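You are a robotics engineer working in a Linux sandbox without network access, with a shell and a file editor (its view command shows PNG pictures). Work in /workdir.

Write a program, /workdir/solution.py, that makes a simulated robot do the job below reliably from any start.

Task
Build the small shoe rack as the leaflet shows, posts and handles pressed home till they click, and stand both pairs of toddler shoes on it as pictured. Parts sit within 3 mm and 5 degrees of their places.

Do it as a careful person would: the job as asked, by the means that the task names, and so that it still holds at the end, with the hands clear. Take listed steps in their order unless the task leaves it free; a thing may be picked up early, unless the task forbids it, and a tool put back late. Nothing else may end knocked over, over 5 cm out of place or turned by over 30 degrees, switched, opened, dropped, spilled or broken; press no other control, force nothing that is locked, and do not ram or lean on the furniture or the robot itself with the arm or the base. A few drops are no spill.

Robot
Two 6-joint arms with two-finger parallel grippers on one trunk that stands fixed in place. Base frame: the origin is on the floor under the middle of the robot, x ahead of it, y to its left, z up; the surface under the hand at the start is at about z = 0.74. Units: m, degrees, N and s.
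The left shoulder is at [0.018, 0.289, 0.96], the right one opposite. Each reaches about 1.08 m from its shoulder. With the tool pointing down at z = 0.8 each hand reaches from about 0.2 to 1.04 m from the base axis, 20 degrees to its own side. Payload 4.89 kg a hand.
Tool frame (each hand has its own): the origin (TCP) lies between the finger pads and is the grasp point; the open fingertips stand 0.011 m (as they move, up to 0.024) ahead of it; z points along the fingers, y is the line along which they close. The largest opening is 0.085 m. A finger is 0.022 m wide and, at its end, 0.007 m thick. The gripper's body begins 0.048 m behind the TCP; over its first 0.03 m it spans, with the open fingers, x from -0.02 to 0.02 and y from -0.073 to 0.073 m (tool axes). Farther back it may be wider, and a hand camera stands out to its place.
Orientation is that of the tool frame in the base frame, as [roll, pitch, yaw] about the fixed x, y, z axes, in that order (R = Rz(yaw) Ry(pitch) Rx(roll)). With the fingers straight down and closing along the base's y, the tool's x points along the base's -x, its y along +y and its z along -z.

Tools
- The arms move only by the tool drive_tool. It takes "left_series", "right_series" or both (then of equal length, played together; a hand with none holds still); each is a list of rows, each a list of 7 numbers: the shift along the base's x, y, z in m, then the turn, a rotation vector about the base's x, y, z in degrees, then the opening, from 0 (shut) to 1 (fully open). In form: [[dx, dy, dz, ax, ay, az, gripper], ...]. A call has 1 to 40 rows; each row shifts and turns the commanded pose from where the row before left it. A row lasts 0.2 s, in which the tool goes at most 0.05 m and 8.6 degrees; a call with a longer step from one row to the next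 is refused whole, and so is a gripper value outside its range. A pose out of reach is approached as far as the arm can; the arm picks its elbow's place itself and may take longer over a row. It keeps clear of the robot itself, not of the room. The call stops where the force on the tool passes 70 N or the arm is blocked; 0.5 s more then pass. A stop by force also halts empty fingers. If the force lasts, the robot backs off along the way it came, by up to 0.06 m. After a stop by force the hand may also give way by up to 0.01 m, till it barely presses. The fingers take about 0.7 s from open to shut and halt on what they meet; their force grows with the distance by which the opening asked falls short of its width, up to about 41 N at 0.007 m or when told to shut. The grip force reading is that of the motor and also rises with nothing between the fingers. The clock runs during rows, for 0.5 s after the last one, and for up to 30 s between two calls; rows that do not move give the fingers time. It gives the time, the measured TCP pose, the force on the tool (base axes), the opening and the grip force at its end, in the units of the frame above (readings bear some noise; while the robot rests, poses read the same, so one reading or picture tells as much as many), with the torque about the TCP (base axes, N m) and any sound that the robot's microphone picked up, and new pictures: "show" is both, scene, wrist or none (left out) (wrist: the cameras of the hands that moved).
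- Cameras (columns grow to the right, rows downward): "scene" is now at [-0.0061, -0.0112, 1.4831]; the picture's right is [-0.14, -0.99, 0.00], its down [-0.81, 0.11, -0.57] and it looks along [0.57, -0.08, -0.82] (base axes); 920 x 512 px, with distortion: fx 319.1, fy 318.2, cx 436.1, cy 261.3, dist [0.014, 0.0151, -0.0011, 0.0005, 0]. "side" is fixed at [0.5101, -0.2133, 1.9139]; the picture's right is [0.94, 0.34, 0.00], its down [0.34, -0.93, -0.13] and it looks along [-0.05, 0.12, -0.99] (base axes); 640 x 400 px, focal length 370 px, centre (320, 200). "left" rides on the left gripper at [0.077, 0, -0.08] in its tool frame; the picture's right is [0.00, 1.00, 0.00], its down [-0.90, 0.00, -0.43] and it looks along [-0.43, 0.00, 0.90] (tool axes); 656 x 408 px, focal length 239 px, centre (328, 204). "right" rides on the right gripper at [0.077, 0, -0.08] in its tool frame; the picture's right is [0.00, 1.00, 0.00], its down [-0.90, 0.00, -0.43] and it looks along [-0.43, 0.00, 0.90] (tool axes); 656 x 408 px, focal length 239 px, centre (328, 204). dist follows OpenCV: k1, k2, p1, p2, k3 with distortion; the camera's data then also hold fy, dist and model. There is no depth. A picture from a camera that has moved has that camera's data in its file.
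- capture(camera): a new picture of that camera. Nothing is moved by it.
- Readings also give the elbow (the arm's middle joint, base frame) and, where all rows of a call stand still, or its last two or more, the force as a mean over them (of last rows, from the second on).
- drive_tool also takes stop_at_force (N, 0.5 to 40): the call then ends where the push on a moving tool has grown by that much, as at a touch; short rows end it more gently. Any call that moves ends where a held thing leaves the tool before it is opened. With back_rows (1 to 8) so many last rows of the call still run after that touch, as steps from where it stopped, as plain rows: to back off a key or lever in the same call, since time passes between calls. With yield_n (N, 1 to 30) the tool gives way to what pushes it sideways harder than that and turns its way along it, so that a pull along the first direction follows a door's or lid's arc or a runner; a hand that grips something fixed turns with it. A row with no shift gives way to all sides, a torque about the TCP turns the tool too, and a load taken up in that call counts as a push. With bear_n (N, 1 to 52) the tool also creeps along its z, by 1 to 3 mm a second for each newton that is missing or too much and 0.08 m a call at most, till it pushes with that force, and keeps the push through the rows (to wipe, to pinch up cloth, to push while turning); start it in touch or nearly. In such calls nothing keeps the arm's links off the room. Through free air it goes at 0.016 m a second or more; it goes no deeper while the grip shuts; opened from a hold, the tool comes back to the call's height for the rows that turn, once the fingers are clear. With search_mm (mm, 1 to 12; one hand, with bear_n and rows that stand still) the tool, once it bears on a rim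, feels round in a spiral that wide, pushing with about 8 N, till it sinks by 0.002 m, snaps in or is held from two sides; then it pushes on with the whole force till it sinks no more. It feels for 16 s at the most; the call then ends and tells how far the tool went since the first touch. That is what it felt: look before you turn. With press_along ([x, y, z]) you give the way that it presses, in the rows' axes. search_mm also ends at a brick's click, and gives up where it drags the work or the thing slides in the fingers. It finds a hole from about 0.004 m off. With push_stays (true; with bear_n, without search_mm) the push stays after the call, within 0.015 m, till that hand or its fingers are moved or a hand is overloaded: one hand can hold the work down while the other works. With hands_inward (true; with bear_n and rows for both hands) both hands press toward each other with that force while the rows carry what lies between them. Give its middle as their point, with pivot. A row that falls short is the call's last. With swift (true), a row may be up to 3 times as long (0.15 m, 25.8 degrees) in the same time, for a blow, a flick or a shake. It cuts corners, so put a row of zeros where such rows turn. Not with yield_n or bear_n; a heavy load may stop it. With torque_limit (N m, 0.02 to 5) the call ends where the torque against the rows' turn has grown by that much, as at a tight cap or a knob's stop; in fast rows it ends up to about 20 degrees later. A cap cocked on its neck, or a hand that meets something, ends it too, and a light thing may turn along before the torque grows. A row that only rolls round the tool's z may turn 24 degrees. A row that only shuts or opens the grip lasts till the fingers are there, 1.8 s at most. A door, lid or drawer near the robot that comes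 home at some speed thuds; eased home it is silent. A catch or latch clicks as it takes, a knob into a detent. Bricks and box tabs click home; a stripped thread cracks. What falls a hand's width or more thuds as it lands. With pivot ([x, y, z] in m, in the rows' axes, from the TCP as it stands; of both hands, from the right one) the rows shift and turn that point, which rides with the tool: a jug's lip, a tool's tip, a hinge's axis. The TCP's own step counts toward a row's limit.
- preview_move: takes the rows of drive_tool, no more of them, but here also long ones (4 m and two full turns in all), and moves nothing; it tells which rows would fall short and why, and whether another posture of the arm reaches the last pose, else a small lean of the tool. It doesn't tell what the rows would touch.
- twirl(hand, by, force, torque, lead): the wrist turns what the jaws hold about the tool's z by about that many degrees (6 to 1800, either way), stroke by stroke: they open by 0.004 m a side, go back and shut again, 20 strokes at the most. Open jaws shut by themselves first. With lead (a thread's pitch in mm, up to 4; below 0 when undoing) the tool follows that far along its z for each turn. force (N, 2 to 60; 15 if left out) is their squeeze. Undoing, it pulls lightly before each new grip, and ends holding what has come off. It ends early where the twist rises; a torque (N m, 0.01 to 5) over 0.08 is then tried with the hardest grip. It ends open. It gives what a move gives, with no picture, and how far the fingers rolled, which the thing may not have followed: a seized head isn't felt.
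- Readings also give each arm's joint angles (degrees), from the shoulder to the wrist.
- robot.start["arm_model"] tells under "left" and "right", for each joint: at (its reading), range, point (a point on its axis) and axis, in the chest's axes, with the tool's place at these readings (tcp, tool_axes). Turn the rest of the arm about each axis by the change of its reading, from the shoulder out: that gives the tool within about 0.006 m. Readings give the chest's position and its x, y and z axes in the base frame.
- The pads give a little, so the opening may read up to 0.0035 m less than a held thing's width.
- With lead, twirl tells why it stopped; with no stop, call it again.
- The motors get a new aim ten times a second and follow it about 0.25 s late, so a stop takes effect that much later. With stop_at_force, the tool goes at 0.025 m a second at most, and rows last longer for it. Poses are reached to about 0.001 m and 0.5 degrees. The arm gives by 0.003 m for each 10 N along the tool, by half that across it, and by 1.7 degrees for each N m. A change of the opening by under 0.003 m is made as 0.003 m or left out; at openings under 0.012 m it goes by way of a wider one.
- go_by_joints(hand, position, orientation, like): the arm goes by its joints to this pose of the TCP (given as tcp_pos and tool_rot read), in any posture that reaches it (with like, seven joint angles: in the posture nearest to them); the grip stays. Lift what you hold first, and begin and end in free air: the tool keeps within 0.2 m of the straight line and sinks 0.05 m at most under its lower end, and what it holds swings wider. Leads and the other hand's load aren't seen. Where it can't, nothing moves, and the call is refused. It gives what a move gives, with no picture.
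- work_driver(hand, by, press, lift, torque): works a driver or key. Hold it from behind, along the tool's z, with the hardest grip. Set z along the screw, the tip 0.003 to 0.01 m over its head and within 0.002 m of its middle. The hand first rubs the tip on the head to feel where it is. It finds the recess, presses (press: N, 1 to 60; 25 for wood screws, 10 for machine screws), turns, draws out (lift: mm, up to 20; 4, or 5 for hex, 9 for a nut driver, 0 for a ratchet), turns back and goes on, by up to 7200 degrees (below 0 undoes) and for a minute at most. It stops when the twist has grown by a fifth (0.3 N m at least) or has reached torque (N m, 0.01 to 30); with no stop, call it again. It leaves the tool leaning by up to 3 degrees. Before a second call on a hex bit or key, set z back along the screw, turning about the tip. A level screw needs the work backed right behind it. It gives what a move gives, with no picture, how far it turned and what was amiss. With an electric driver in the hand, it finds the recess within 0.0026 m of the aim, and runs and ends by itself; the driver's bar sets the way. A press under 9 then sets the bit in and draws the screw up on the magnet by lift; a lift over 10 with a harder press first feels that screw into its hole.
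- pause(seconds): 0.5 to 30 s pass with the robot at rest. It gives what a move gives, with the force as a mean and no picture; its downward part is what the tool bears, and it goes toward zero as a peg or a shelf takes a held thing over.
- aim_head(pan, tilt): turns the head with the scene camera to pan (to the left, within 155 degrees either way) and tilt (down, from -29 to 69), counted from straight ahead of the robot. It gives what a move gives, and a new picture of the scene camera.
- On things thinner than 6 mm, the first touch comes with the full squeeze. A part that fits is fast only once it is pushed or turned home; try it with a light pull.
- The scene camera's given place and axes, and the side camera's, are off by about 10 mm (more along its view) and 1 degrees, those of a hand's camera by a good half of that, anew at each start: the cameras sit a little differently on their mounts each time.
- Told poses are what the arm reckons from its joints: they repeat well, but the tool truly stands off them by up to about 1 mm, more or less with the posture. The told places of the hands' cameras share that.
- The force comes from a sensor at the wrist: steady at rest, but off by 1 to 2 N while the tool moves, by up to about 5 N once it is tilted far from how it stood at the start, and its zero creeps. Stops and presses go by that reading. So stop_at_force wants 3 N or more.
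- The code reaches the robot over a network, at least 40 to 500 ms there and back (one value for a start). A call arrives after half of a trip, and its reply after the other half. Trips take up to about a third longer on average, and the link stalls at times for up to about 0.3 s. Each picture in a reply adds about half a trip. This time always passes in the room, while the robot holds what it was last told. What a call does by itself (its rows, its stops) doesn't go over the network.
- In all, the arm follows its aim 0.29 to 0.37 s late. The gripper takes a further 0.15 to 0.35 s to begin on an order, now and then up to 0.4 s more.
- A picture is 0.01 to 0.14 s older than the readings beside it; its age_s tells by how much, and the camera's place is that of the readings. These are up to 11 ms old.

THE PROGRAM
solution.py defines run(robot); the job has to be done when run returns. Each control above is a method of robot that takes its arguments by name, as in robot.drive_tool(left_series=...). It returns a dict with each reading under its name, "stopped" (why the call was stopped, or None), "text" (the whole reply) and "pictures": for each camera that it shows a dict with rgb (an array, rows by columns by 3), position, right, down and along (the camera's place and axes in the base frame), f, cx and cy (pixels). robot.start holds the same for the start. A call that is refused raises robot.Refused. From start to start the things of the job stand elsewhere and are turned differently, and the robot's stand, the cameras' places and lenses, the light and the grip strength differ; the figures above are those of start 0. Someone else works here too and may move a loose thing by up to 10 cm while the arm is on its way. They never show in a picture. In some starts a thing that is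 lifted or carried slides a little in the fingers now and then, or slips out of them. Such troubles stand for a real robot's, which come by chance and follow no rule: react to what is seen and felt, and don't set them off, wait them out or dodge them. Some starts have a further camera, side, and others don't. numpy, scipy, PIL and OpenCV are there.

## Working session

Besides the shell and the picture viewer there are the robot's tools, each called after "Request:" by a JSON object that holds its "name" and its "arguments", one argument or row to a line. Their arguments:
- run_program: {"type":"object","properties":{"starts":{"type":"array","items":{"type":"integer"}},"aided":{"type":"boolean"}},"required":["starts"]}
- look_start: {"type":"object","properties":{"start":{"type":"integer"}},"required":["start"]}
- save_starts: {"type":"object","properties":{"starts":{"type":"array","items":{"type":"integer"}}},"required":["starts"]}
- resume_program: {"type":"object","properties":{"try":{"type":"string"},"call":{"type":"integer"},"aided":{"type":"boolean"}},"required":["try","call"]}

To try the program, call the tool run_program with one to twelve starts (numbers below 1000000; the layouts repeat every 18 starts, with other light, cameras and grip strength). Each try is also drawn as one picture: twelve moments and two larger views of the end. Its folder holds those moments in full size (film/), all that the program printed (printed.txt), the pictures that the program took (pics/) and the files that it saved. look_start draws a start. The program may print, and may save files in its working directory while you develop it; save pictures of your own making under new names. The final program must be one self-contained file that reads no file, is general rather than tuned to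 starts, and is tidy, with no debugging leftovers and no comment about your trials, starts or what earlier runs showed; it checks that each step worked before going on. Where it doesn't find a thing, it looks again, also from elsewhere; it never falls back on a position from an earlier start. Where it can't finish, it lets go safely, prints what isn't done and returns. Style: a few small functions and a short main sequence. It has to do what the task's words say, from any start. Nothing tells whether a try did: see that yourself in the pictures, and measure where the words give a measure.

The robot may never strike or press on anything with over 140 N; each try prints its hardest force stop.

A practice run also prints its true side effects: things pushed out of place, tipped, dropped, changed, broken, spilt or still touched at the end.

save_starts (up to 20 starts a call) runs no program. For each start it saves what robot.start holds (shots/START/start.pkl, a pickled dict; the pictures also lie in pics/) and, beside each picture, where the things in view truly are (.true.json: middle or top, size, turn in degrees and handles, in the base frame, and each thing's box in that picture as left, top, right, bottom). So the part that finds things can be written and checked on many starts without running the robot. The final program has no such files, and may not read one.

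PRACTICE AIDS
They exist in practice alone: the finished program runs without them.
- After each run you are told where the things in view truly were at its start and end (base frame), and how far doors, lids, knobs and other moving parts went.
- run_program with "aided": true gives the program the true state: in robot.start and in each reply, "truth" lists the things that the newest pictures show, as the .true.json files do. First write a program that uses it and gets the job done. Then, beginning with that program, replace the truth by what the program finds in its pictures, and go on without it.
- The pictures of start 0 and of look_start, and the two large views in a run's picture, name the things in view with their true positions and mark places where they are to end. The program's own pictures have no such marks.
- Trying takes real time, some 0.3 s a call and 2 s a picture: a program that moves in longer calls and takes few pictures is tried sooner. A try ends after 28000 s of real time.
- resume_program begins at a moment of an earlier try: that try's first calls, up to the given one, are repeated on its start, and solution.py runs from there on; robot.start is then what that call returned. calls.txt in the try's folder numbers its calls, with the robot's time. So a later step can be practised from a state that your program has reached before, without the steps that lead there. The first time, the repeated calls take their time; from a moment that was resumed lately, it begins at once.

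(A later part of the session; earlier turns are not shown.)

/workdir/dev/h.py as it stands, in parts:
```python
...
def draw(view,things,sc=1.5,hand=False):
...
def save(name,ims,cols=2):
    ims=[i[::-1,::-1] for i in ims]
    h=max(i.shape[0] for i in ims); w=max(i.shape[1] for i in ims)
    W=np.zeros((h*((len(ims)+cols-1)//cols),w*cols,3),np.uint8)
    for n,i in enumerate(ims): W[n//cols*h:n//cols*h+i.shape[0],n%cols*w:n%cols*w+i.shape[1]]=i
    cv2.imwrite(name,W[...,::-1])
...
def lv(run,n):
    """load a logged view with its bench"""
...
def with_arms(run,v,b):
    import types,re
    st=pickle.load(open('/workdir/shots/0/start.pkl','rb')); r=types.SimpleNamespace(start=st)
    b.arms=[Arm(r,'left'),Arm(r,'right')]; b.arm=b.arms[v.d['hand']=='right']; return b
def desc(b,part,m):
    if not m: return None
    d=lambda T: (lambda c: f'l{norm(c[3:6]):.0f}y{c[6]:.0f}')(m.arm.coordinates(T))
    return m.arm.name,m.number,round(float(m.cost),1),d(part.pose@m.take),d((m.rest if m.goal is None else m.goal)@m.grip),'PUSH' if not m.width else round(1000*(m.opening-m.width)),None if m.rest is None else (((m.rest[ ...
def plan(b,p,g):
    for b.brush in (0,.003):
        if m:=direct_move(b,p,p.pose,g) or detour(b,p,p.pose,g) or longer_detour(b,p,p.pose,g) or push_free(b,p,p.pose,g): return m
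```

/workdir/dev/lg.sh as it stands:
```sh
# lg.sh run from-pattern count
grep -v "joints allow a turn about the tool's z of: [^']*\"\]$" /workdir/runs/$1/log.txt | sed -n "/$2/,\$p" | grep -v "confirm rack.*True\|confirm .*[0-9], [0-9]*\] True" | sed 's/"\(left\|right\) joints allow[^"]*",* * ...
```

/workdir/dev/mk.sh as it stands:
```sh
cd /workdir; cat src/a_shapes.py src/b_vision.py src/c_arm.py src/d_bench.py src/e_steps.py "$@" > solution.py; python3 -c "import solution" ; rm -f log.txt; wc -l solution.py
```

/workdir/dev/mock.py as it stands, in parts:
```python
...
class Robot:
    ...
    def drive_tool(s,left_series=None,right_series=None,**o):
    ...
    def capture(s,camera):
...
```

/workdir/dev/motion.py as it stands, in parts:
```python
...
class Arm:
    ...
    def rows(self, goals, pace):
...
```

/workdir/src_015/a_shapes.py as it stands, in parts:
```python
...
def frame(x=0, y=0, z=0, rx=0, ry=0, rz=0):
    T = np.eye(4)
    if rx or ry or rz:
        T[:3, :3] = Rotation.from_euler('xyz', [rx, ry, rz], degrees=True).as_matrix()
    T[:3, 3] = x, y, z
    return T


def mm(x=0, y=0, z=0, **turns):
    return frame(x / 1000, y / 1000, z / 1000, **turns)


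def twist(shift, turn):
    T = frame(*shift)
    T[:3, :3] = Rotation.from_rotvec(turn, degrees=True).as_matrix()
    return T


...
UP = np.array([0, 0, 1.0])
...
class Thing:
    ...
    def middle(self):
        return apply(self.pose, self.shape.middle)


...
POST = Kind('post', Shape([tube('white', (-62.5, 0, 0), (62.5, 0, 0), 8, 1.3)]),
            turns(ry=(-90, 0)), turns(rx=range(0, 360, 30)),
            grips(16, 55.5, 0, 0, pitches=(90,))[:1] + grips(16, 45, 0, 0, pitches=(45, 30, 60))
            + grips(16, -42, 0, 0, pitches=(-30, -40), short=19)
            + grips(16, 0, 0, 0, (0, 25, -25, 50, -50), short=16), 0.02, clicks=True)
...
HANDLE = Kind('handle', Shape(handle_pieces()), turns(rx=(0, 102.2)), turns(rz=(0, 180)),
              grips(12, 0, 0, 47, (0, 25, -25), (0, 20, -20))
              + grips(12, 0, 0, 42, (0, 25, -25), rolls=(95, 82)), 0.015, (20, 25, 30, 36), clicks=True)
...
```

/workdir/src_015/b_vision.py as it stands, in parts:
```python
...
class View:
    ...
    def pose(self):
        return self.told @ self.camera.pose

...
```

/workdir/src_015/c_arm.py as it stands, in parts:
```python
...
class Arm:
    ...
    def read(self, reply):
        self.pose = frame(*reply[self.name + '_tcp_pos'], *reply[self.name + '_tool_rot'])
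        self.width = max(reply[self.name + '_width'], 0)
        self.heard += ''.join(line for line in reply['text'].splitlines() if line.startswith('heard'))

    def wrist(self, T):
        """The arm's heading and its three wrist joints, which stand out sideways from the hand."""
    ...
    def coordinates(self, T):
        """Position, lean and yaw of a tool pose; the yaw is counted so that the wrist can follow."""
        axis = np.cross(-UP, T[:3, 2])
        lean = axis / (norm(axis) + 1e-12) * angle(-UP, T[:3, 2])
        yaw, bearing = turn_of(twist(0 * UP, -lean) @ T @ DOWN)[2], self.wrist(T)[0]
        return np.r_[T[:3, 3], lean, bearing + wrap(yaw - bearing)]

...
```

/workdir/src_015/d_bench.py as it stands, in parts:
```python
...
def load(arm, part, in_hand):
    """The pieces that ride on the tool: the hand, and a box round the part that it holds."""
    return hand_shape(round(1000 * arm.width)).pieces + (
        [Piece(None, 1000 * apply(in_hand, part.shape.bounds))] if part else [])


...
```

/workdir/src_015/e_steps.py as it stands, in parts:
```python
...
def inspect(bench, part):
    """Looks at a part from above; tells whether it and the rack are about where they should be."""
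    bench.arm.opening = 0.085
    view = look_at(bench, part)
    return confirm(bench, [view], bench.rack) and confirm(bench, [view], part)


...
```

Request:
{"name": "resume_program", "arguments": {
  "try": "015_start43",
  "call": 201
}}

```text
start 43: the program ran to its end; ended at 493 s after 9 calls; force stops 0; side effects: none; picture: runs/016_start43/film.png
truly, at the start (base frame, m): bottom tier middle [0.543, -0.052, 0.767], turned -89.0 degrees; end rail middle [0.357, 0.06, 0.773], turned -89.0 degrees; end rail middle [0.356, 0.128, 0.773], turned -89.0 degrees; shelf rod middle [0.457, -0.304, 0.763], turned 1.0 degrees; shelf rod middle [0.457, -0.346, 0.763], turned 1.0 degrees; shelf rod middle [0.458, -0.388, 0.763], turned 1.0 degrees; shelf rod middle [0.458, -0.43, 0.763], turned 1.0 degrees; shelf rod middle [0.459, -0.472, 0.763], turned 1.0 degrees; left pink toddler shoe middle [0.539, 0.222, 0.783], turned 5.0 degrees; right pink toddler shoe middle [0.358, 0.356, 0.783], turned -134.0 degrees; left teal toddler shoe middle [0.588, 0.363, 0.783], turned 7.0 degrees; right teal toddler shoe middle [0.364, 0.221, 0.783], turned 8.0 degrees; rack post middle [0.317, -0.019, 0.812], turned -89.0 degrees; rack post middle [0.389, -0.018, 0.812], turned -89.0 degrees; rack post middle [0.318, -0.091, 0.812], turned -89.0 degrees; rack post middle [0.39, -0.09, 0.812], turned -89.0 degrees
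truly, at the end (base frame, m): bottom tier middle [0.543, -0.052, 0.767], turned -89.0 degrees; end rail middle [0.546, -0.217, 0.89], turned -89.0 degrees; end rail middle [0.542, 0.113, 0.89], turned 91.0 degrees; shelf rod middle [0.604, -0.051, 0.898], turned -89.0 degrees; shelf rod middle [0.574, -0.051, 0.898], turned -89.0 degrees; shelf rod middle [0.544, -0.052, 0.898], turned -89.0 degrees; shelf rod middle [0.514, -0.052, 0.898], turned -89.0 degrees; shelf rod middle [0.484, -0.052, 0.898], turned -89.0 degrees; left pink toddler shoe middle [0.539, 0.222, 0.783], turned 5.0 degrees; right pink toddler shoe middle [0.358, 0.356, 0.783], turned -134.0 degrees; left teal toddler shoe middle [0.589, 0.363, 0.783], turned 7.0 degrees; right teal toddler shoe middle [0.364, 0.221, 0.783], turned 8.0 degrees; rack post middle [0.481, 0.112, 0.824], turned -87.0 degrees; rack post middle [0.601, 0.114, 0.824], turned -88.0 degrees; rack post middle [0.486, -0.218, 0.824], turned -87.0 degrees; rack post middle [0.606, -0.216, 0.824], turned -86.0 degrees
start [0.2739, -0.1617, 0.7987] [-104.6, 0.0, -135.2] [65.1, 33.3, 0.0, 130.0, 110.2, 155.1, 55.7] [0.1521, -0.2059, 1.315] [1.8, 3.4, -4.2] None [[0.109, 0.004, 0.86], [0.084, -0.05, 0.94], [0.205, -0.106, 0.94]]
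up [0.2741, -0.1617, 0.8108] [-104.7, 0.0, -135.2] [65.1, 31.2, 0.0, 130.2, 108.4, 155.1, 55.6] [0.1459, -0.2168, 1.3229] [1.9, 3.0, -4.1] None [[0.109, 0.004, 0.872], [0.084, -0.05, 0.952], [0.205, -0.107, 0.952]]
["right joints allow a turn about the tool's z of: [10.0, -100.0]"]
up [0.274, -0.1617, 0.8229] [-104.7, 0.0, -135.2] [65.1, 29.2, 0.0, 130.1, 106.4, 155.1, 55.6] [0.1411, -0.229, 1.3309] [1.6, 3.1, -4.3] None [[0.109, 0.004, 0.884], [0.084, -0.05, 0.964], [0.205, -0.107, 0.964]]
["right joints allow a turn about the tool's z of: [20.0, -230.0]"]
up [0.2739, -0.1618, 0.8349] [-104.7, 0.0, -135.2] [65.1, 27.2, 0.0, 130.1, 104.3, 155.1, 55.6] [0.135, -0.241, 1.338] [1.3, 3.4, -3.6] None [[0.109, 0.004, 0.896], [0.084, -0.05, 0.976], [0.205, -0.107, 0.976]]
["right joints allow a turn about the tool's z of: [30.0, -230.0]"]
up [0.2741, -0.1614, 0.8468] [-104.7, 0.0, -135.2] [65.1, 25.3, 0.0, 129.9, 102.3, 155.1, 55.6] [0.1298, -0.2519, 1.3439] [1.8, 3.7, -4.1] None [[0.109, 0.005, 0.908], [0.084, -0.05, 0.988], [0.205, -0.106, 0.988]]
["right joints allow a turn about the tool's z of: [40.0, -230.0]"]
up [0.274, -0.1614, 0.859] [-104.7, 0.0, -135.2] [65.1, 23.4, 0.0, 129.7, 100.2, 155.1, 55.6] [0.1251, -0.264, 1.3501] [1.8, 3.4, -4.3] None [[0.109, 0.005, 0.92], [0.084, -0.05, 1.0], [0.205, -0.106, 1.0]]
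["right joints allow a turn about the tool's z of: [50.0, -230.0]"]
up [0.2743, -0.1614, 0.8709] [-104.7, 0.0, -135.2] [65.1, 21.6, 0.0, 129.5, 98.1, 155.1, 55.6] [0.1189, -0.2751, 1.3549] [2.1, 3.5, -3.8] None [[0.109, 0.005, 0.932], [0.084, -0.05, 1.012], [0.206, -0.106, 1.012]]
["right joints allow a turn about the tool's z of: [120.0, -230.0]"]
up [0.2739, -0.1617, 0.8828] [-104.7, 0.0, -135.2] [65.1, 19.7, 0.0, 129.2, 96.0, 155.1, 55.6] [0.114, -0.2871, 1.36] [1.9, 3.3, -4.2] None [[0.109, 0.004, 0.944], [0.084, -0.05, 1.024], [0.205, -0.107, 1.024]]
["right joints allow a turn about the tool's z of: [120.0, -230.0]"]
up [0.2741, -0.1616, 0.8949] [-104.7, 0.0, -135.2] [65.1, 18.0, 0.0, 128.9, 93.9, 155.1, 55.6] [0.109, -0.2982, 1.3641] [1.3, 3.2, -4.9] None [[0.109, 0.004, 0.956], [0.084, -0.05, 1.036], [0.205, -0.107, 1.036]]
["right joints allow a turn about the tool's z of: [120.0, -230.0]"]
```

```bash
cd /workdir; ls runs/015_start43/film; cat > dev/probe.py <<'E'


def run(robot):
    st = robot.start
    print([st[k] for k in st if k.startswith('right')]); print(st['text'][-900:])
    robot.aim_head(pan=-30, tilt=69); robot.capture(camera='right'); robot.capture(camera='left')
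E
sh dev/mk.sh dev/probe.py
```

```text
00_0s.png
01_29s.png
02_59s.png
03_112s.png
04_141s.png
05_184s.png
06_242s.png
07_311s.png
08_393s.png
09_490s.png
10_617s.png
11_760s.png
1350 solution.py
```

Request:
{"name": "resume_program", "arguments": {
  "try": "015_start43",
  "call": 202
}}

```text
start 43: the program ran to its end; ended at 486 s after 3 calls; force stops 2, the hardest at 158 N; side effects: none; picture: runs/017_start43/film.png
truly, at the start (base frame, m): bottom tier middle [0.543, -0.052, 0.767], turned -89.0 degrees; end rail middle [0.357, 0.06, 0.773], turned -89.0 degrees; end rail middle [0.356, 0.128, 0.773], turned -89.0 degrees; shelf rod middle [0.457, -0.304, 0.763], turned 1.0 degrees; shelf rod middle [0.457, -0.346, 0.763], turned 1.0 degrees; shelf rod middle [0.458, -0.388, 0.763], turned 1.0 degrees; shelf rod middle [0.458, -0.43, 0.763], turned 1.0 degrees; shelf rod middle [0.459, -0.472, 0.763], turned 1.0 degrees; left pink toddler shoe middle [0.539, 0.222, 0.783], turned 5.0 degrees; right pink toddler shoe middle [0.358, 0.356, 0.783], turned -134.0 degrees; left teal toddler shoe middle [0.588, 0.363, 0.783], turned 7.0 degrees; right teal toddler shoe middle [0.364, 0.221, 0.783], turned 8.0 degrees; rack post middle [0.317, -0.019, 0.812], turned -89.0 degrees; rack post middle [0.389, -0.018, 0.812], turned -89.0 degrees; rack post middle [0.318, -0.091, 0.812], turned -89.0 degrees; rack post middle [0.39, -0.09, 0.812], turned -89.0 degrees
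truly, at the end (base frame, m): bottom tier middle [0.543, -0.052, 0.767], turned -89.0 degrees; end rail middle [0.546, -0.217, 0.89], turned -89.0 degrees; end rail middle [0.542, 0.113, 0.89], turned 91.0 degrees; shelf rod middle [0.604, -0.051, 0.898], turned -89.0 degrees; shelf rod middle [0.574, -0.051, 0.898], turned -89.0 degrees; shelf rod middle [0.544, -0.052, 0.898], turned -89.0 degrees; shelf rod middle [0.514, -0.052, 0.898], turned -89.0 degrees; shelf rod middle [0.484, -0.052, 0.898], turned -89.0 degrees; left pink toddler shoe middle [0.539, 0.222, 0.783], turned 5.0 degrees; right pink toddler shoe middle [0.358, 0.356, 0.783], turned -134.0 degrees; left teal toddler shoe middle [0.589, 0.363, 0.783], turned 7.0 degrees; right teal toddler shoe middle [0.364, 0.221, 0.783], turned 8.0 degrees; rack post middle [0.481, 0.112, 0.824], turned -87.0 degrees; rack post middle [0.601, 0.114, 0.824], turned -88.0 degrees; rack post middle [0.486, -0.218, 0.824], turned -87.0 degrees; rack post middle [0.606, -0.216, 0.824], turned -86.0 degrees
[[0.2924, -0.2202, 0.8251], [-102.9, -2.4, -133.2], [47.9, 5.7, -9.2], [-0.76, 3.17, -2.55], 0.0544, 0.0, [59.1, 28.2, 0.0, 141.7, 125.5, 161.9, 43.5], [0.1569, -0.2439, 1.335], [130.0, -110.0]]
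.7, 2.9, -0.8]
left_moment: [-0.34, 0.27, 0.0]
left_width: 0.0852
left_finger_force: 0.0
left_joint angles: [-8.0, -32.3, 0.0, 96.3, 63.9, 90.1, -7.9]
left_elbow: [-0.1641, 0.3819, 1.319]
right_tcp_pos: [0.2924, -0.2202, 0.8251]
right_tool_rot: [-102.9, -2.4, -133.2]
right_ft_force: [47.9, 5.7, -9.2]
right_moment: [-0.76, 3.17, -2.55]
right_width: 0.0544
right_finger_force: 0.0
right_joint angles: [59.1, 28.2, 0.0, 141.7, 125.5, 161.9, 43.5]
right_elbow: [0.1569, -0.2439, 1.335]
right joints allow a turn about the tool's z of: [130.0, -110.0]
chest position: [0.0017, 0.0013, 0.96]
chest axes: [[1.0, -0.0001, -0.0019], [0.0001, 1.0, -0.0013], [0.0019, 0.0013, 1.0]]
head pan, tilt: [2.1, 58.3]
stops so far: 1, the hardest at 158 N
stopped in row 4 (right hand): the force on the tool passed its limit at 158 N (the readings are from after the stop); the commanded pose is now the measured one
```

```bash
cd /workdir; ls runs/017_start43/pics; python3 - <<'E'
import cv2,glob,numpy as np
fs=sorted(glob.glob('/workdir/runs/017_start43/pics/*.png'))
ims=[cv2.imread(f) for f in fs[-3:]]+[cv2.imread('/workdir/runs/015_start43/film/09_490s.png')]
print([i.shape for i in ims])
W=np.zeros((1024,1600,3),np.uint8)
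W[:512,:920]=ims[0]; W[:408,930:930+656]=ims[1]; W[512:512+408,930:930+656]=ims[2]; i=ims[3]; W[512:512+i.shape[0],:i.shape[1]]=i[:512,:920]
cv2.imwrite('/workdir/v/a.png',np.clip(W*1.5,0,255).astype(np.uint8))
E
```

```text
240_scene.json
240_scene.png
241_right.json
241_right.png
242_left.json
242_left.png
[(512, 920, 3), (408, 656, 3), (408, 656, 3), (400, 640, 3)]
```

View /workdir/v/a.png

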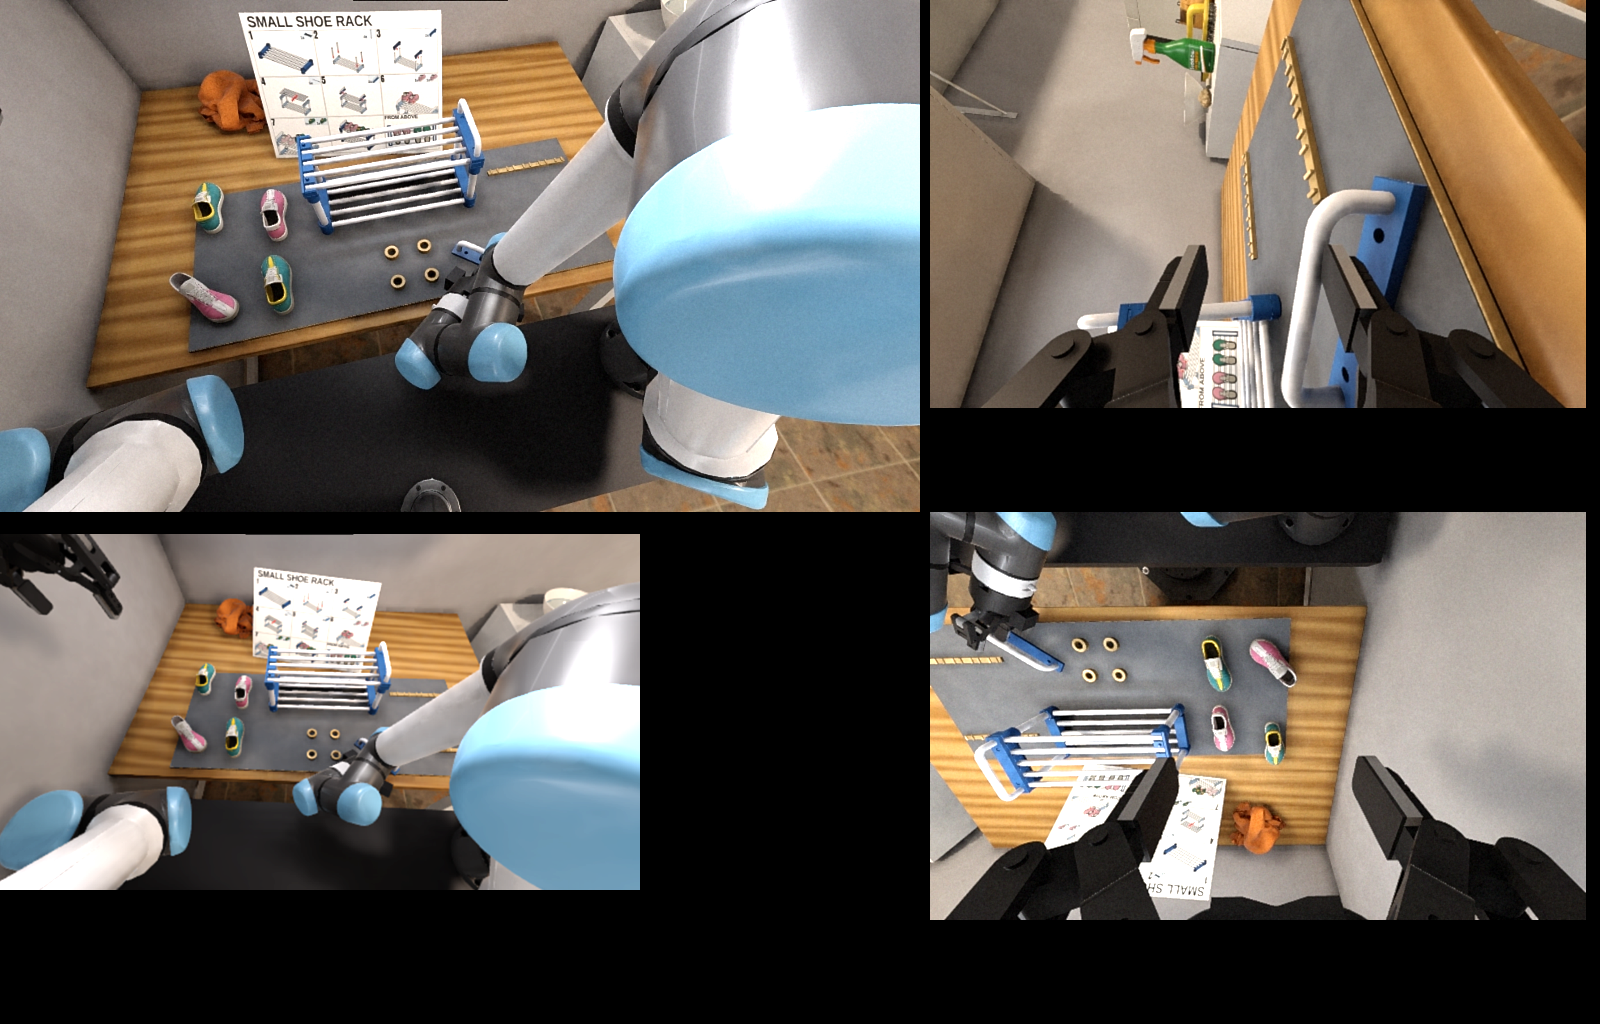

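```bash
cd /workdir; cat > /tmp/t1.py <<'E'
exec(open('/workdir/dev/h.py').read())
np.set_printoptions(precision=3)
v,b=lv('015_start43',60); with_arms('',v,b); arm=b.arm
h=[p for p in b.parts if p.kind is HANDLE][0]
m=plan(b,h,b.rack.pose@mm(0,165,155.3)); print(desc(b,h,m))
h.pose=m.rest; arm.pose=frame(0.2739,-0.1617,0.7987,-104.6,0,-135.2); arm.width=.03
print(arm.coordinates(arm.pose), arm.coordinates(m.goal@m.grip))
def drv(rows,**o):
    print(np.array(rows)[:8]); T=arm.pose
    for r in rows[:12]: 
        T=frame(*r[:3])@frame(*T[:3,3])@twist(0*UP,r[3:])@frame(*-T[:3,3])@T; print(T[:3,3],arm.wrist(T)[0].round(1),arm.wrist(T)[1].ravel())
    raise SystemExit
arm.drive=drv
inspect(b,h)
E
python3 /tmp/t1.py
```

```text
('right', 19, 2.9, 'l6y-2', 'l75y45', 15, (array([-236., -142.,    0.]), -135, 20))
[  0.274  -0.162   0.799 -53.502 -53.129   0.     44.8  ] [  0.302  -0.188   0.801 -53.033 -53.033   0.     45.   ]
[[ 0.     0.     0.037  0.    -0.    -0.   ]
 [ 0.     0.     0.037  0.    -0.    -0.   ]
 [ 0.     0.     0.037  0.    -0.    -0.   ]
 [ 0.     0.     0.     0.     0.     0.   ]
 [ 0.001 -0.002  0.     5.578  1.515 -0.879]
 [ 0.001 -0.002  0.     5.516  1.578 -1.126]
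 [ 0.001 -0.002  0.     5.439  1.655 -1.364]
 [ 0.001 -0.002  0.     5.347  1.747 -1.592]]
[ 0.274 -0.162  0.836] 65.2 [ 0.109  0.004  0.897  0.084 -0.05   0.977  0.205 -0.106  0.977]
[ 0.274 -0.162  0.873] 65.2 [ 0.109  0.004  0.934  0.084 -0.05   1.014  0.205 -0.106  1.014]
[ 0.274 -0.162  0.91 ] 65.2 [ 0.109  0.004  0.971  0.084 -0.05   1.051  0.205 -0.106  1.051]
[ 0.274 -0.162  0.91 ] 65.2 [ 0.109  0.004  0.971  0.084 -0.05   1.051  0.205 -0.106  1.051]
[ 0.275 -0.164  0.91 ] 64.0 [ 0.114 -0.002  0.991  0.082 -0.068  1.059  0.203 -0.127  1.059]
[ 0.276 -0.166  0.91 ] 62.6 [ 0.121 -0.01   1.01   0.083 -0.084  1.066  0.202 -0.145  1.066]
[ 0.277 -0.168  0.91 ] 61.0 [ 0.129 -0.019  1.029  0.086 -0.097  1.073  0.203 -0.162  1.073]
[ 0.279 -0.17   0.91 ] 59.0 [ 0.138 -0.029  1.047  0.09  -0.11   1.081  0.205 -0.179  1.081]
[ 0.28  -0.172  0.91 ] 56.7 [ 0.149 -0.04   1.064  0.096 -0.121  1.088  0.208 -0.195  1.088]
[ 0.281 -0.174  0.91 ] 54.2 [ 0.16  -0.053  1.08   0.102 -0.133  1.096  0.211 -0.211  1.096]
[ 0.282 -0.177  0.91 ] 51.3 [ 0.172 -0.066  1.094  0.11  -0.143  1.104  0.214 -0.227  1.104]
[ 0.283 -0.179  0.91 ] 48.1 [ 0.185 -0.08   1.107  0.118 -0.154  1.111  0.218 -0.244  1.111]
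```

```bash
cd /workdir; cat > dev/probe.py <<'E'


def run(robot):
    w = robot.start['right_width']
    robot.drive_tool(right_series=[[0, 0, 0.02, 0, 0, 0, w / 0.085]] * 4)
    while w < 0.081:
        w += 0.004
        r = robot.drive_tool(right_series=[[0, 0, 0, 0, 0, 0, w / 0.085]] * 2)
        print(round(w, 3), r['right_width'], r['right_tcp_pos'], r['right_ft_force'], r['right_joint angles'], r['stopped'])
        if norm(r['right_ft_force']) > 20 or r['stopped']: break
E
sh dev/mk.sh dev/probe.py; python3 - <<'E'
import json,numpy as np
c=json.load(open('/workdir/runs/017_start43/pics/242_left.json')); 
for uv in ((200,53),(270,53),(440,52),(452,30)):
    d=np.array(c['along'])+(uv[0]-c['cx'])/c['f']*np.array(c['right'])+(uv[1]-c['cy'])/c['f']*np.array(c['down']); p=np.array(c['position'])
    print(uv,[ (p+d*(z-p[2])/d[2]).round(3) for z in (0.7975,0.77)])
E
```

```text
1354 solution.py
(200, 53) [array([0.16 , 0.076, 0.798]), array([0.156, 0.064, 0.77 ])]
(270, 53) [array([0.159, 0.209, 0.798]), array([0.156, 0.203, 0.77 ])]
(440, 52) [array([0.157, 0.532, 0.798]), array([0.154, 0.543, 0.77 ])]
(452, 30) [array([0.123, 0.547, 0.798]), array([0.118, 0.559, 0.77 ])]
```

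Request:
{"name": "resume_program", "arguments": {
  "try": "015_start43",
  "call": 201
}}

```text
start 43: the program ran to its end; ended at 493 s after 8 calls; force stops 1, the hardest at 262 N; side effects: none; picture: runs/018_start43/film.png
truly, at the start (base frame, m): bottom tier middle [0.543, -0.052, 0.767], turned -89.0 degrees; end rail middle [0.357, 0.06, 0.773], turned -89.0 degrees; end rail middle [0.356, 0.128, 0.773], turned -89.0 degrees; shelf rod middle [0.457, -0.304, 0.763], turned 1.0 degrees; shelf rod middle [0.457, -0.346, 0.763], turned 1.0 degrees; shelf rod middle [0.458, -0.388, 0.763], turned 1.0 degrees; shelf rod middle [0.458, -0.43, 0.763], turned 1.0 degrees; shelf rod middle [0.459, -0.472, 0.763], turned 1.0 degrees; left pink toddler shoe middle [0.539, 0.222, 0.783], turned 5.0 degrees; right pink toddler shoe middle [0.358, 0.356, 0.783], turned -134.0 degrees; left teal toddler shoe middle [0.588, 0.363, 0.783], turned 7.0 degrees; right teal toddler shoe middle [0.364, 0.221, 0.783], turned 8.0 degrees; rack post middle [0.317, -0.019, 0.812], turned -89.0 degrees; rack post middle [0.389, -0.018, 0.812], turned -89.0 degrees; rack post middle [0.318, -0.091, 0.812], turned -89.0 degrees; rack post middle [0.39, -0.09, 0.812], turned -89.0 degrees
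truly, at the end (base frame, m): bottom tier middle [0.543, -0.052, 0.767], turned -89.0 degrees; end rail middle [0.546, -0.217, 0.89], turned -89.0 degrees; end rail middle [0.542, 0.113, 0.89], turned 91.0 degrees; shelf rod middle [0.604, -0.051, 0.898], turned -89.0 degrees; shelf rod middle [0.574, -0.051, 0.898], turned -89.0 degrees; shelf rod middle [0.544, -0.052, 0.898], turned -89.0 degrees; shelf rod middle [0.514, -0.052, 0.898], turned -89.0 degrees; shelf rod middle [0.484, -0.052, 0.898], turned -89.0 degrees; left pink toddler shoe middle [0.539, 0.222, 0.783], turned 5.0 degrees; right pink toddler shoe middle [0.358, 0.356, 0.783], turned -134.0 degrees; left teal toddler shoe middle [0.589, 0.363, 0.783], turned 7.0 degrees; right teal toddler shoe middle [0.364, 0.221, 0.783], turned 8.0 degrees; rack post middle [0.481, 0.112, 0.824], turned -87.0 degrees; rack post middle [0.601, 0.114, 0.824], turned -88.0 degrees; rack post middle [0.486, -0.218, 0.824], turned -87.0 degrees; rack post middle [0.606, -0.216, 0.824], turned -86.0 degrees
0.034 0.0336 [0.2736, -0.1618, 0.8792] [2.0, 3.5, -4.4] [65.2, 20.3, 0.0, 129.4, 96.7, 155.0, 55.6] None
0.038 0.0376 [0.2736, -0.1618, 0.8792] [2.0, 3.3, -4.3] [65.2, 20.3, 0.0, 129.4, 96.7, 155.0, 55.6] None
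0.042 0.0415 [0.2736, -0.1618, 0.8792] [1.7, 3.1, -4.5] [65.2, 20.3, 0.0, 129.4, 96.7, 155.0, 55.6] None
0.046 0.0456 [0.2736, -0.1618, 0.8792] [1.9, 3.3, -4.6] [65.2, 20.3, 0.0, 129.4, 96.7, 155.0, 55.6] None
0.05 0.0496 [0.2736, -0.1618, 0.8792] [2.1, 3.5, -4.2] [65.2, 20.3, 0.0, 129.4, 96.7, 155.0, 55.6] None
0.054 0.0536 [0.2736, -0.1618, 0.8792] [1.6, 3.2, -4.5] [65.2, 20.3, 0.0, 129.4, 96.7, 155.0, 55.6] None
0.058 0.0488 [0.2916, -0.2054, 0.853] [51.7, 4.4, -21.8] [60.0, 22.5, 0.0, 138.0, 114.4, 159.9, 48.1] stopped in row 2 (right hand): the force on the tool passed its limit at 262 N (the readings are from after the stop); the commanded pose is now the measured one
```

```bash
cd /workdir; sh dev/lg.sh 015_start36 "MOVE handle" 34 170; echo; sh dev/lg.sh 015_start37 "MOVE post" 150 150 | grep -v "confirm post.*True\|picked"
```

```text
[176 t475] MOVE handle right 4.3 [-164.2 -203.3 9.8] l7y-1 l75y45 ('via', ([ -92. , -364.5, 0. ]))
[178 t482] confirm handle [56] True 0.97 
[180 t485] confirm handle [57] True 0.95 
[182 t492] picked w12.1 [1. 0.4 0.5]
[184 t500] lower 3 gap 3.1 [-2.9, -1.2, 2.6]
[188 t510] confirm handle [58] True 0.92 
[188 t510] in_place False [ -92.2 -198.5 -155.2] [ 0. 0. 45.]
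[188 t510] MOVE handle right 0.3 [ -92.9 -363.8 23.9] l0y45 l0y-0 
[190 t514] confirm handle [59] True 0.97 
[192 t517] confirm handle [60] True 0.98 
[194 t524] picked w11.7 [-0.2 -0.2 0.6]
[196 t527] inhand 61 [-1. -0.3 -0.4] [0. 1.2 0.1] 0.91 
[197 t531] lower 4 gap 7.8 [-0.9, 0.2, -1.3]
[198 t534] lower 15 gap 2.2 [-0.7, 0.2, 0.7]
[199 t536] ! ['heard: snap']
[199 t536] seat True heard: snap [-3.2, -0.2, 20.6]
[201 t540] MOVE handle right 3.0 [-183.9 -136.6 9.8] l7y-9 l75y45 ('via', ([-212. , -164.5, 0. ]))
[203 t548] confirm handle [62] True 0.96 
[205 t551] confirm handle [63] True 0.95 
[207 t557] picked w12.1 [ 1. -0.3 -0.1]
[209 t566] ! ["right hand out of reach, approached as far as the arm can: row 10 (row 10: the arm would meet the robot's body; short by 0.004 m and 0.0 degrees)"]
[209 t566] lower 3 gap 5.6 [-0.1, -1.6, 1.0]
[213 t576] confirm handle [64] False 0.11 
[213 t576] MISHAP the handle is not where it was let go
[228 t604] search handle 1 [('handle', ([-201.1, -175.6, 23.9]), -136, 0, '')]
[228 t604] survey 70 lost []
[228 t604] MOVE handle left 0.3 [-201.1 -175.6 23.9] l0y44 l0y-0 
[230 t619] confirm handle [71] True 0.97 
[232 t622] confirm handle [72] True 0.98 
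[234 t628] picked w11.7 [-0.3 -0.4 0.4]
[236 t632] inhand 73 [ 0.8 0.2 -0.5] [-0. 0.8 0.1] 0.93 
[237 t637] lower 4 gap 2.2 [-1.4, -1.2, 1.3]
[238 t639] ! ['heard: snap']
[238 t639] seat True heard: snap [-2.8, -0.8, 20.9]

[33 t87] MOVE post left 0.0 [-181. 76. 62.5] l0y1 l0y-1 
[41 t136] inhand 18 [-0.4 -0.3 -0.7] [0. 0.3 0. ] 0.61 
[42 t140] lower 4 gap 2.0 [-0.1, 0.1, 1.5]
[43 t143] ! ['heard: snap']
[43 t143] seat True heard: snap [-3.3, 2.0, 24.2]
[45 t147] MOVE post left 0.0 [-181.1 3.6 62.5] l0y-1 l0y-1 
[53 t168] inhand 21 [ 0.1 -0. -0.4] [0. 0.2 0. ] 0.76 
[54 t172] lower 4 gap 1.7 [0.2, 0.8, 1.5]
[55 t174] ! ['heard: snap']
[55 t174] seat True heard: snap [-2.5, 2.3, 26.5]
[57 t179] MOVE post right 0.3 [-252.8 3.9 62.5] l0y-3 l0y-1 
[66 t206] inhand 24 [-4.6 0.1 -1. ] [0. 0.2 0. ] 0.67 
[67 t209] lower 4 gap 22.9 [0.4, 0.1, 1.3]
[68 t211] lower 15 gap 22.8 [0.3, -0.1, 0.8]
[69 t214] lower 20 gap 22.5 [-0.2, -0.3, 0.7]
[70 t232] ! ['the right tool went since the first touch: [0.0004, 0.0003, -0.0008]']
[70 t232] seat False [-1.1, -0.5, 8.4]
[73 t236] inhand 25 [-0.8 0.6 -0.5] [-0. 0.2 -0. ] 0.47 
[74 t239] lower 4 gap 21.1 [0.0, -0.1, 1.7]
[75 t242] lower 15 gap 21.0 [-0.2, -0.5, 1.5]
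[76 t244] lower 20 gap 21.0 [0.4, 0.0, 1.5]
[77 t262] ! ['the right tool went since the first touch: [0.0005, 0.0001, -0.0007]']
[77 t262] seat False [-0.4, -0.1, 6.7]
[80 t266] inhand 26 [0. 0. 0.] [ 0. -0. 0.] 0.43 
[81 t269] lower 4 gap 22.6 [0.0, -0.1, 1.4]
[82 t271] lower 15 gap 22.7 [-0.2, -0.6, 1.7]
[83 t274] lower 20 gap 22.6 [0.3, 0.3, 0.5]
[84 t284] ! ['the right tool went since the first touch: [0.0013, -0.0042, -0.0068]', 'stopped in row 3 (right hand): it sank and bears again, or is h
[84 t284] seat False [0.3, -0.6, 0.7]
[87 t294] lower 3 gap 2.2 [0.6, -0.2, 0.6]
[89 t298] MISHAP the post won't go in
[104 t328] search post 1 []
[104 t328] search post 5 [('post', ([-226.5, 52.3, 8. ]), 178, 0, '')]
[104 t328] survey 32 lost []
[104 t328] MOVE post right 6.5 [-226.5 52.3 8. ] l45y-2 l45y89 
[113 t372] inhand 35 [0. 0. 0.] [ 0. 0. -0.] 0.35 
[114 t375] lower 4 gap 19.6 [0.7, -1.4, -1.9]
[115 t378] lower 15 gap 19.5 [0.4, -1.8, -2.7]
[116 t380] lower 20 gap 18.3 [0.4, -1.3, -3.4]
[117 t398] ! ['the right tool went since the first touch: [0.0003, -0.0002, -0.0022]']
[117 t398] seat False [0.9, -0.7, 2.8]
[120 t403] inhand 36 [ 1.9 -0.4 0.2] [0. 0. 0.] 0.50 
[121 t406] lower 4 gap 13.9 [0.5, -1.3, -2.7]
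[122 t409] lower 15 gap 13.6 [0.3, -0.9, -2.1]
[123 t411] lower 20 gap 12.8 [-0.1, -0.8, -3.4]
[124 t429] ! ['the right tool went since the first touch: [-0.0001, 0.0003, -0.002]']
[124 t429] seat False [1.1, 0.6, 5.2]
[127 t433] inhand 37 [ 1.2 -0. 0.1] [0. 0. 0.] 0.45 
[128 t438] lower 4 gap 11.3 [0.0, -1.4, -2.0]
[129 t440] lower 15 gap 10.6 [0.2, -0.8, -3.0]
[130 t442] lower 20 gap 9.5 [-0.2, -1.2, -3.2]
[131 t460] ! ['the right tool went since the first touch: [0.0028, -0.0033, -0.0019]']
[131 t460] seat False [-3.5, 0.9, 5.3]
[134 t472] lower 3 gap 10.9 [0.0, -3.5, 2.5]
[136 t477] MISHAP the post won't go in
[151 t508] search post 1 []
[151 t508] search post 5 [('post', ([-241. , 49.6, 8. ]), 177, 0, '')]
[151 t508] survey 43 lost []
[151 t508] MOVE post right 5.5 [-241. 49.6 8. ] l30y-3 l60y-91 
[160 t551] inhand 46 [ 1. -0.2 -0. ] [-0. -0.1 -0. ] 0.71 
[161 t554] lower 4 gap 17.9 [-1.0, -0.2, 4.2]
[162 t558] lower 15 gap -2.0 [-1.9, -0.5, 16.3]
[163 t560] seat True [-1.9, 0.5, 26.9]
[167 t572] in_place True [-0. -0.9 0.8] [-0.2 -0. 0. ]
[171 t584] press False
[171 t584] MOVE post right 6.4 [ 54.5 -167.2 74.5] l60y-2 l30y90 ('via', ([-98.8, -72.3, 8. ]))
[175 t598] confirm post [49] False 0.55 
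[175 t598] MISHAP the post has moved
[190 t633] search post 1 [('post', ([ 56.6, -166.7, 72. ]), -44, 89, '')]
[190 t633] survey 55 lost []
[190 t633] MOVE post right 1.4 [ 56.6 -166.7 72. ] l1y-5 l0y-1 
[199 t669] inhand 58 [0. 0. 0.] [-0. 0. -0.] 0.22 
[200 t672] lower 4 gap 30.3 [0.7, -0.2, 1.1]
[201 t674] lower 15 gap 29.6 [0.7, -0.2, 0.8]
[202 t677] lower 20 gap 27.7 [0.3, 0.0, -0.1]
[203 t695] ! ['the right tool went since the first touch: [0.0019, -0.0031, -0.0048]']
[203 t695] seat False [1.4, -0.2, 6.8]
[206 t699] inhand 59 [ 1.7 -0.8 0.1] [0. 0.1 0. ] 0.46 
[207 t702] lower 4 gap 19.4 [0.4, 0.3, -0.2]
[208 t705] lower 15 gap 17.7 [0.1, -0.1, -0.2]
[209 t707] lower 20 gap 15.2 [0.1, -0.3, -0.5]
[210 t718] ! ['the right tool went since the first touch: [0.0028, -0.001, -0.0623]']
[211 t720] seat True [-0.4, -0.3, 13.1]
[215 t728] confirm post [60] False 0.41 
[215 t728] MISHAP the post is not where it was let go
[230 t760] search post 1 []
[230 t760] search post 5 [('post', ([ 12.5, -166.5, 39.2]), 178, 3, '')]
[230 t760] survey 66 lost []
[230 t760] MOVE post right 0.1 [ 12.5 -166.5 39.2] l3y-2 l0y90 ('via', ([-113.8, 27.7, 8. ]))
[239 t814] lower 3 gap 3.5 [0.2, 0.1, 1.1]
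[243 t822] in_place False [ -66.5 57. -250.9] [ 1.5 90. 1.4]
[243 t822] MOVE post right 5.2 [-113.9 26.5 8. ] l30y-90 l60y-1 
[251 t848] inhand 72 [ 0.6 -0.5 -0.7] [ 0. 0.2 -0. ] 0.57 
[252 t852] lower 4 gap 0.2 [0.4, -2.1, 4.9]
[253 t855] ! ['heard: snap']
[253 t855] seat True heard: snap [-2.6, -3.1, 25.8]
[255 t860] MOVE post right 0.0 [-252.8 75.7 62.5] l0y-6 l0y-2 
[263 t881] inhand 75 [-2.7 -0.1 -0.7] [0. 0.2 0. ] 0.73 
[264 t885] lower 4 gap 20.5 [0.6, -0.1, -0.6]
[265 t888] ! ['heard: snap']
[265 t888] lower 15 gap 0.5 [2.4, 1.0, -1.1]
[265 t888] seat True heard: snap [2.4, 1.0, -1.1]
[267 t892] MOVE end rail right 0.0 [-212.1 155.1 22.7] l0y-0 l0y-2 
[269 t896] confirm end rail [76] True 0.95 
[271 t899] confirm end rail [77] True 0.95 
[276 t912] inhand 78 [ 0. -1. 0.4] [0. 0.3 0. ] 0.92 
[277 t917] lower 4 gap -0.7 [0.1, -0.2, 1.6]
[277 t917] seat True [0.1, -0.2, 1.6]
[281 t924] confirm end rail [79] True 0.94 
[281 t924] in_place True [ 0.1 0. -0. ] [0. 0. 0.3]
[281 t924] MOVE end rail left 1.3 [-212.1 222.9 22.7] l0y-180 l0y-2 
[284 t937] confirm end rail [80] True 0.95 
[286 t940] confirm end rail [81] True 0.96 
[290 t955] inhand 82 [ 0.1 -0.6 3.1] [-0. 0.2 -0.3] 0.85 
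[291 t960] lower 4 gap 0.0 [-0.1, 0.5, 0.8]
[291 t960] seat True [-0.1, 0.5, 0.8]
[295 t966] confirm end rail [83] True 0.92 
[295 t966] in_place True [-0.4 0.7 -0. ] [-0. 0. -0.]
```

```bash
cd /workdir; grep -h "calibrated" runs/015_start*/log.txt | sed 's/array//g; s/  */ /g' | cut -c1-150; sh dev/lg.sh 015_start42 "MOVE post" 85 150 | grep -v "confirm post.*True\|picked" | tail -n +11 | head -48; cat > /tmp/t1.py <<'E'
exec(open('/workdir/dev/h.py').read())
ims=[]
for n in (22,23,24,25,35,58):
    v,b=lv('015_start37',n); 
    ps=[p for p in b.parts if p.kind is POST and p.pose is not None]; p=min(ps,key=lambda p:norm(p.middle()-v.hand.pose[:3,3]))
    im=draw(v,[p,b.rack],2.4); ims.append(im[120:900,430:1150])
save('/workdir/v/a.png',ims,3)
E
python3 /tmp/t1.py
```

```text
[20 t49] calibrated [634. 3.6 752. ] [([ 2.3, -0.7, 3.7, -0.2, -0.8, -0.4]), ([-1.7, 6.1, -2.1, 0.2, -0.3, 0. ])] 0.99 
[20 t48] calibrated [738.9 50.8 751.3] [([-0.6, 0.8, 0.2, -0.6, 0.1, -0.2]), ([-1. , 4.4, -9.5, 0.7, -0.3, -0.2])] 1.0 
[20 t53] calibrated [684.9 37.1 751.4] [([ 2.6, -6. , -2.1, -0.1, -0.4, 0.1]), ([ 6.9, 0.7, 0.4, -0.3, -0.6, 0.6])] 1.0 
[20 t55] calibrated [587.3 98. 751.4] [([ 0. , -1. , 2.6, -0.8, -0. , 0.1]), ([-3.6, -3.8, 3. , 0.7, 0.2, -0.7])] 1.0 
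[20 t54] calibrated [638.1 -65.2 751.7] [([-4.7, -2.2, -4.6, 0.1, -0.2, 0.9]), ([ 1.2, 0.5, 13.7, 0.3, 0.1, 0.2])] 1.0 
[20 t57] calibrated [715.1 -55.9 752.3] [([ 0.5, 0.2, 6. , -0.1, -0. , -0.5]), ([-5.2, 4.2, -7.3, 0.3, 0.3, -0.1])] 1.0 
[20 t48] calibrated [588.2 -64.8 751.6] [([ 1.4, 0.9, -3.4, 0.3, -0.1, 0. ]), ([-1.8, 3.6, -1.4, -0.4, 0. , 0.1])] 1.0 
[20 t46] calibrated [637.6 -65. 751.9] [([ 7.4, -4.6, -1.2, -0.1, -0.3, 0.3]), ([-2.9, 6.4, -2.8, 0.3, 0.1, 0.1])] 1.0 
[20 t46] calibrated [587.5 36.2 752.1] [([ 6.5, 1.5, 9.5, -0.2, -0.4, 0.4]), ([ 5.6, 7.4, -3.2, 0. , -0.6, -0.2])] 0.99 
[20 t49] calibrated [691.4 -9. 751.5] [([ 2.4, -1.7, 1.7, -0.2, -0.7, 0.8]), ([-0.1, 3.4, 8.6, 0.4, -0.3, 0.5])] 1.0 
[20 t49] calibrated [738.3 -14.4 752.1] [([ 1. , 4.2, -5.1, 0.1, -0.1, -0.1]), ([ 0.6, -1.8, -8.2, 0. , 0.4, 0.1])] 1.0 
[20 t48] calibrated [543.1 -51.7 751.7] [([-3.6, 2.2, 0.4, -0.4, 0.2, 0.4]), ([-2. , 0.3, 10.4, -0. , -0.5, 0.3])] 1.0 
[57 t155] seat True heard: snap [-6.5, 2.0, 27.0]
[59 t159] MOVE post right 0.3 [-153.8 -35.8 62.5] l0y1 l0y0 
[68 t182] inhand 24 [-4.3 -0. -1. ] [ 0. 0.2 -0. ] 0.54 
[69 t185] lower 4 gap 23.1 [0.8, 1.0, 1.0]
[70 t187] lower 15 gap 23.0 [0.5, 0.4, 0.4]
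[71 t189] lower 20 gap 22.8 [1.0, -0.5, 2.0]
[72 t206] ! ['the right tool went since the first touch: [0.0009, -0.0001, -0.0006]']
[72 t206] seat False [-0.5, 1.1, 6.6]
[75 t210] inhand 25 [0. 0. 0.] [-0. -0. -0.] 0.35 
[76 t212] lower 4 gap 21.1 [0.8, -0.1, 2.1]
[77 t214] lower 15 gap 21.1 [0.6, 0.1, 0.8]
[78 t216] lower 20 gap 21.2 [-0.4, -0.1, 2.3]
[79 t233] ! ['the right tool went since the first touch: [-0.0005, 0.0, -0.0004]']
[79 t233] seat False [1.3, 0.1, 6.4]
[82 t237] inhand 26 [0. 0. 0.] [-0. -0. -0.] 0.35 
[83 t239] lower 4 gap 23.1 [-0.4, 0.3, 1.3]
[84 t241] lower 15 gap 23.1 [1.5, 0.3, 1.1]
[85 t243] lower 20 gap 22.9 [1.3, 0.5, 1.2]
[86 t260] ! ['the right tool went since the first touch: [-0.0003, 0.0, -0.0005]']
[86 t260] seat False [-0.2, 0.8, 8.3]
[89 t267] lower 3 gap 17.0 [-0.1, 0.5, 1.1]
[91 t270] MISHAP the post won't go in
[106 t294] search post 1 []
[106 t294] search post 5 [('post', ([-94.7, -34.9, 27. ]), -179, 7, '')]
[106 t294] survey 32 lost []
[106 t294] MOVE post left 0.4 [-94.7 -34.9 27. ] l7y1 l0y-0 ('via', ([-92.7, 358. , 8. ]))
[114 t343] lower 3 gap 4.1 [0.5, -0.1, 0.1]
[118 t349] in_place False [ -66.6 529.8 -128.5] [ 0.2 90. 0.2]
[118 t349] MOVE post right 1.3 [-226.2 -37. 62.5] l0y-3 l0y0 
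[126 t368] ! ['stopped in row 5 (right hand): the held thing left the tool; the commanded pose is now the measured one']
[126 t368] MISHAP stopped in row 5 (right hand): the held thing left the tool; the commanded pose is now the measured one
[141 t392] search post 1 [('post', ([-226.3, -38.1, 62.5]), 142, 90, '')]
[141 t392] survey 43 lost []
[141 t392] MOVE post right 2.3 [-226.3 -38.1 62.5] l0y-1 l0y0 
[150 t421] inhand 46 [-3.2 -0. -0.9] [0. 0.2 0. ] 0.65 
[151 t424] lower 4 gap 21.6 [1.4, 0.1, 0.7]
[152 t426] ! ['heard: snap']
[152 t426] lower 15 gap 1.1 [0.7, -0.7, -0.9]
[152 t426] seat True heard: snap [0.7, -0.7, -0.9]
[154 t430] MOVE post left 5.3 [-94.9 358.8 8. ] l30y0 l60y60 
[164 t456] inhand 49 [2. 0.5 0.1] [-0. 0. -0.] 0.83 
[165 t460] lower 4 gap -0.8 [-0.6, -0.6, -0.2]
[166 t462] seat True [-2.1, 0.8, 22.6]
[170 t471] in_place True [-0. 0.9 -0.4] [0.8 0. 0. ]
[174 t481] press False
[174 t481] MOVE post left 5.9 [ -62.5 -164.4 74.4] l60y1 l30y-0 ('via', ([-137.7, 358. , 8. ]))
[178 t494] confirm post [51, 52] False 0.55 
[178 t494] MISHAP the post has moved
```

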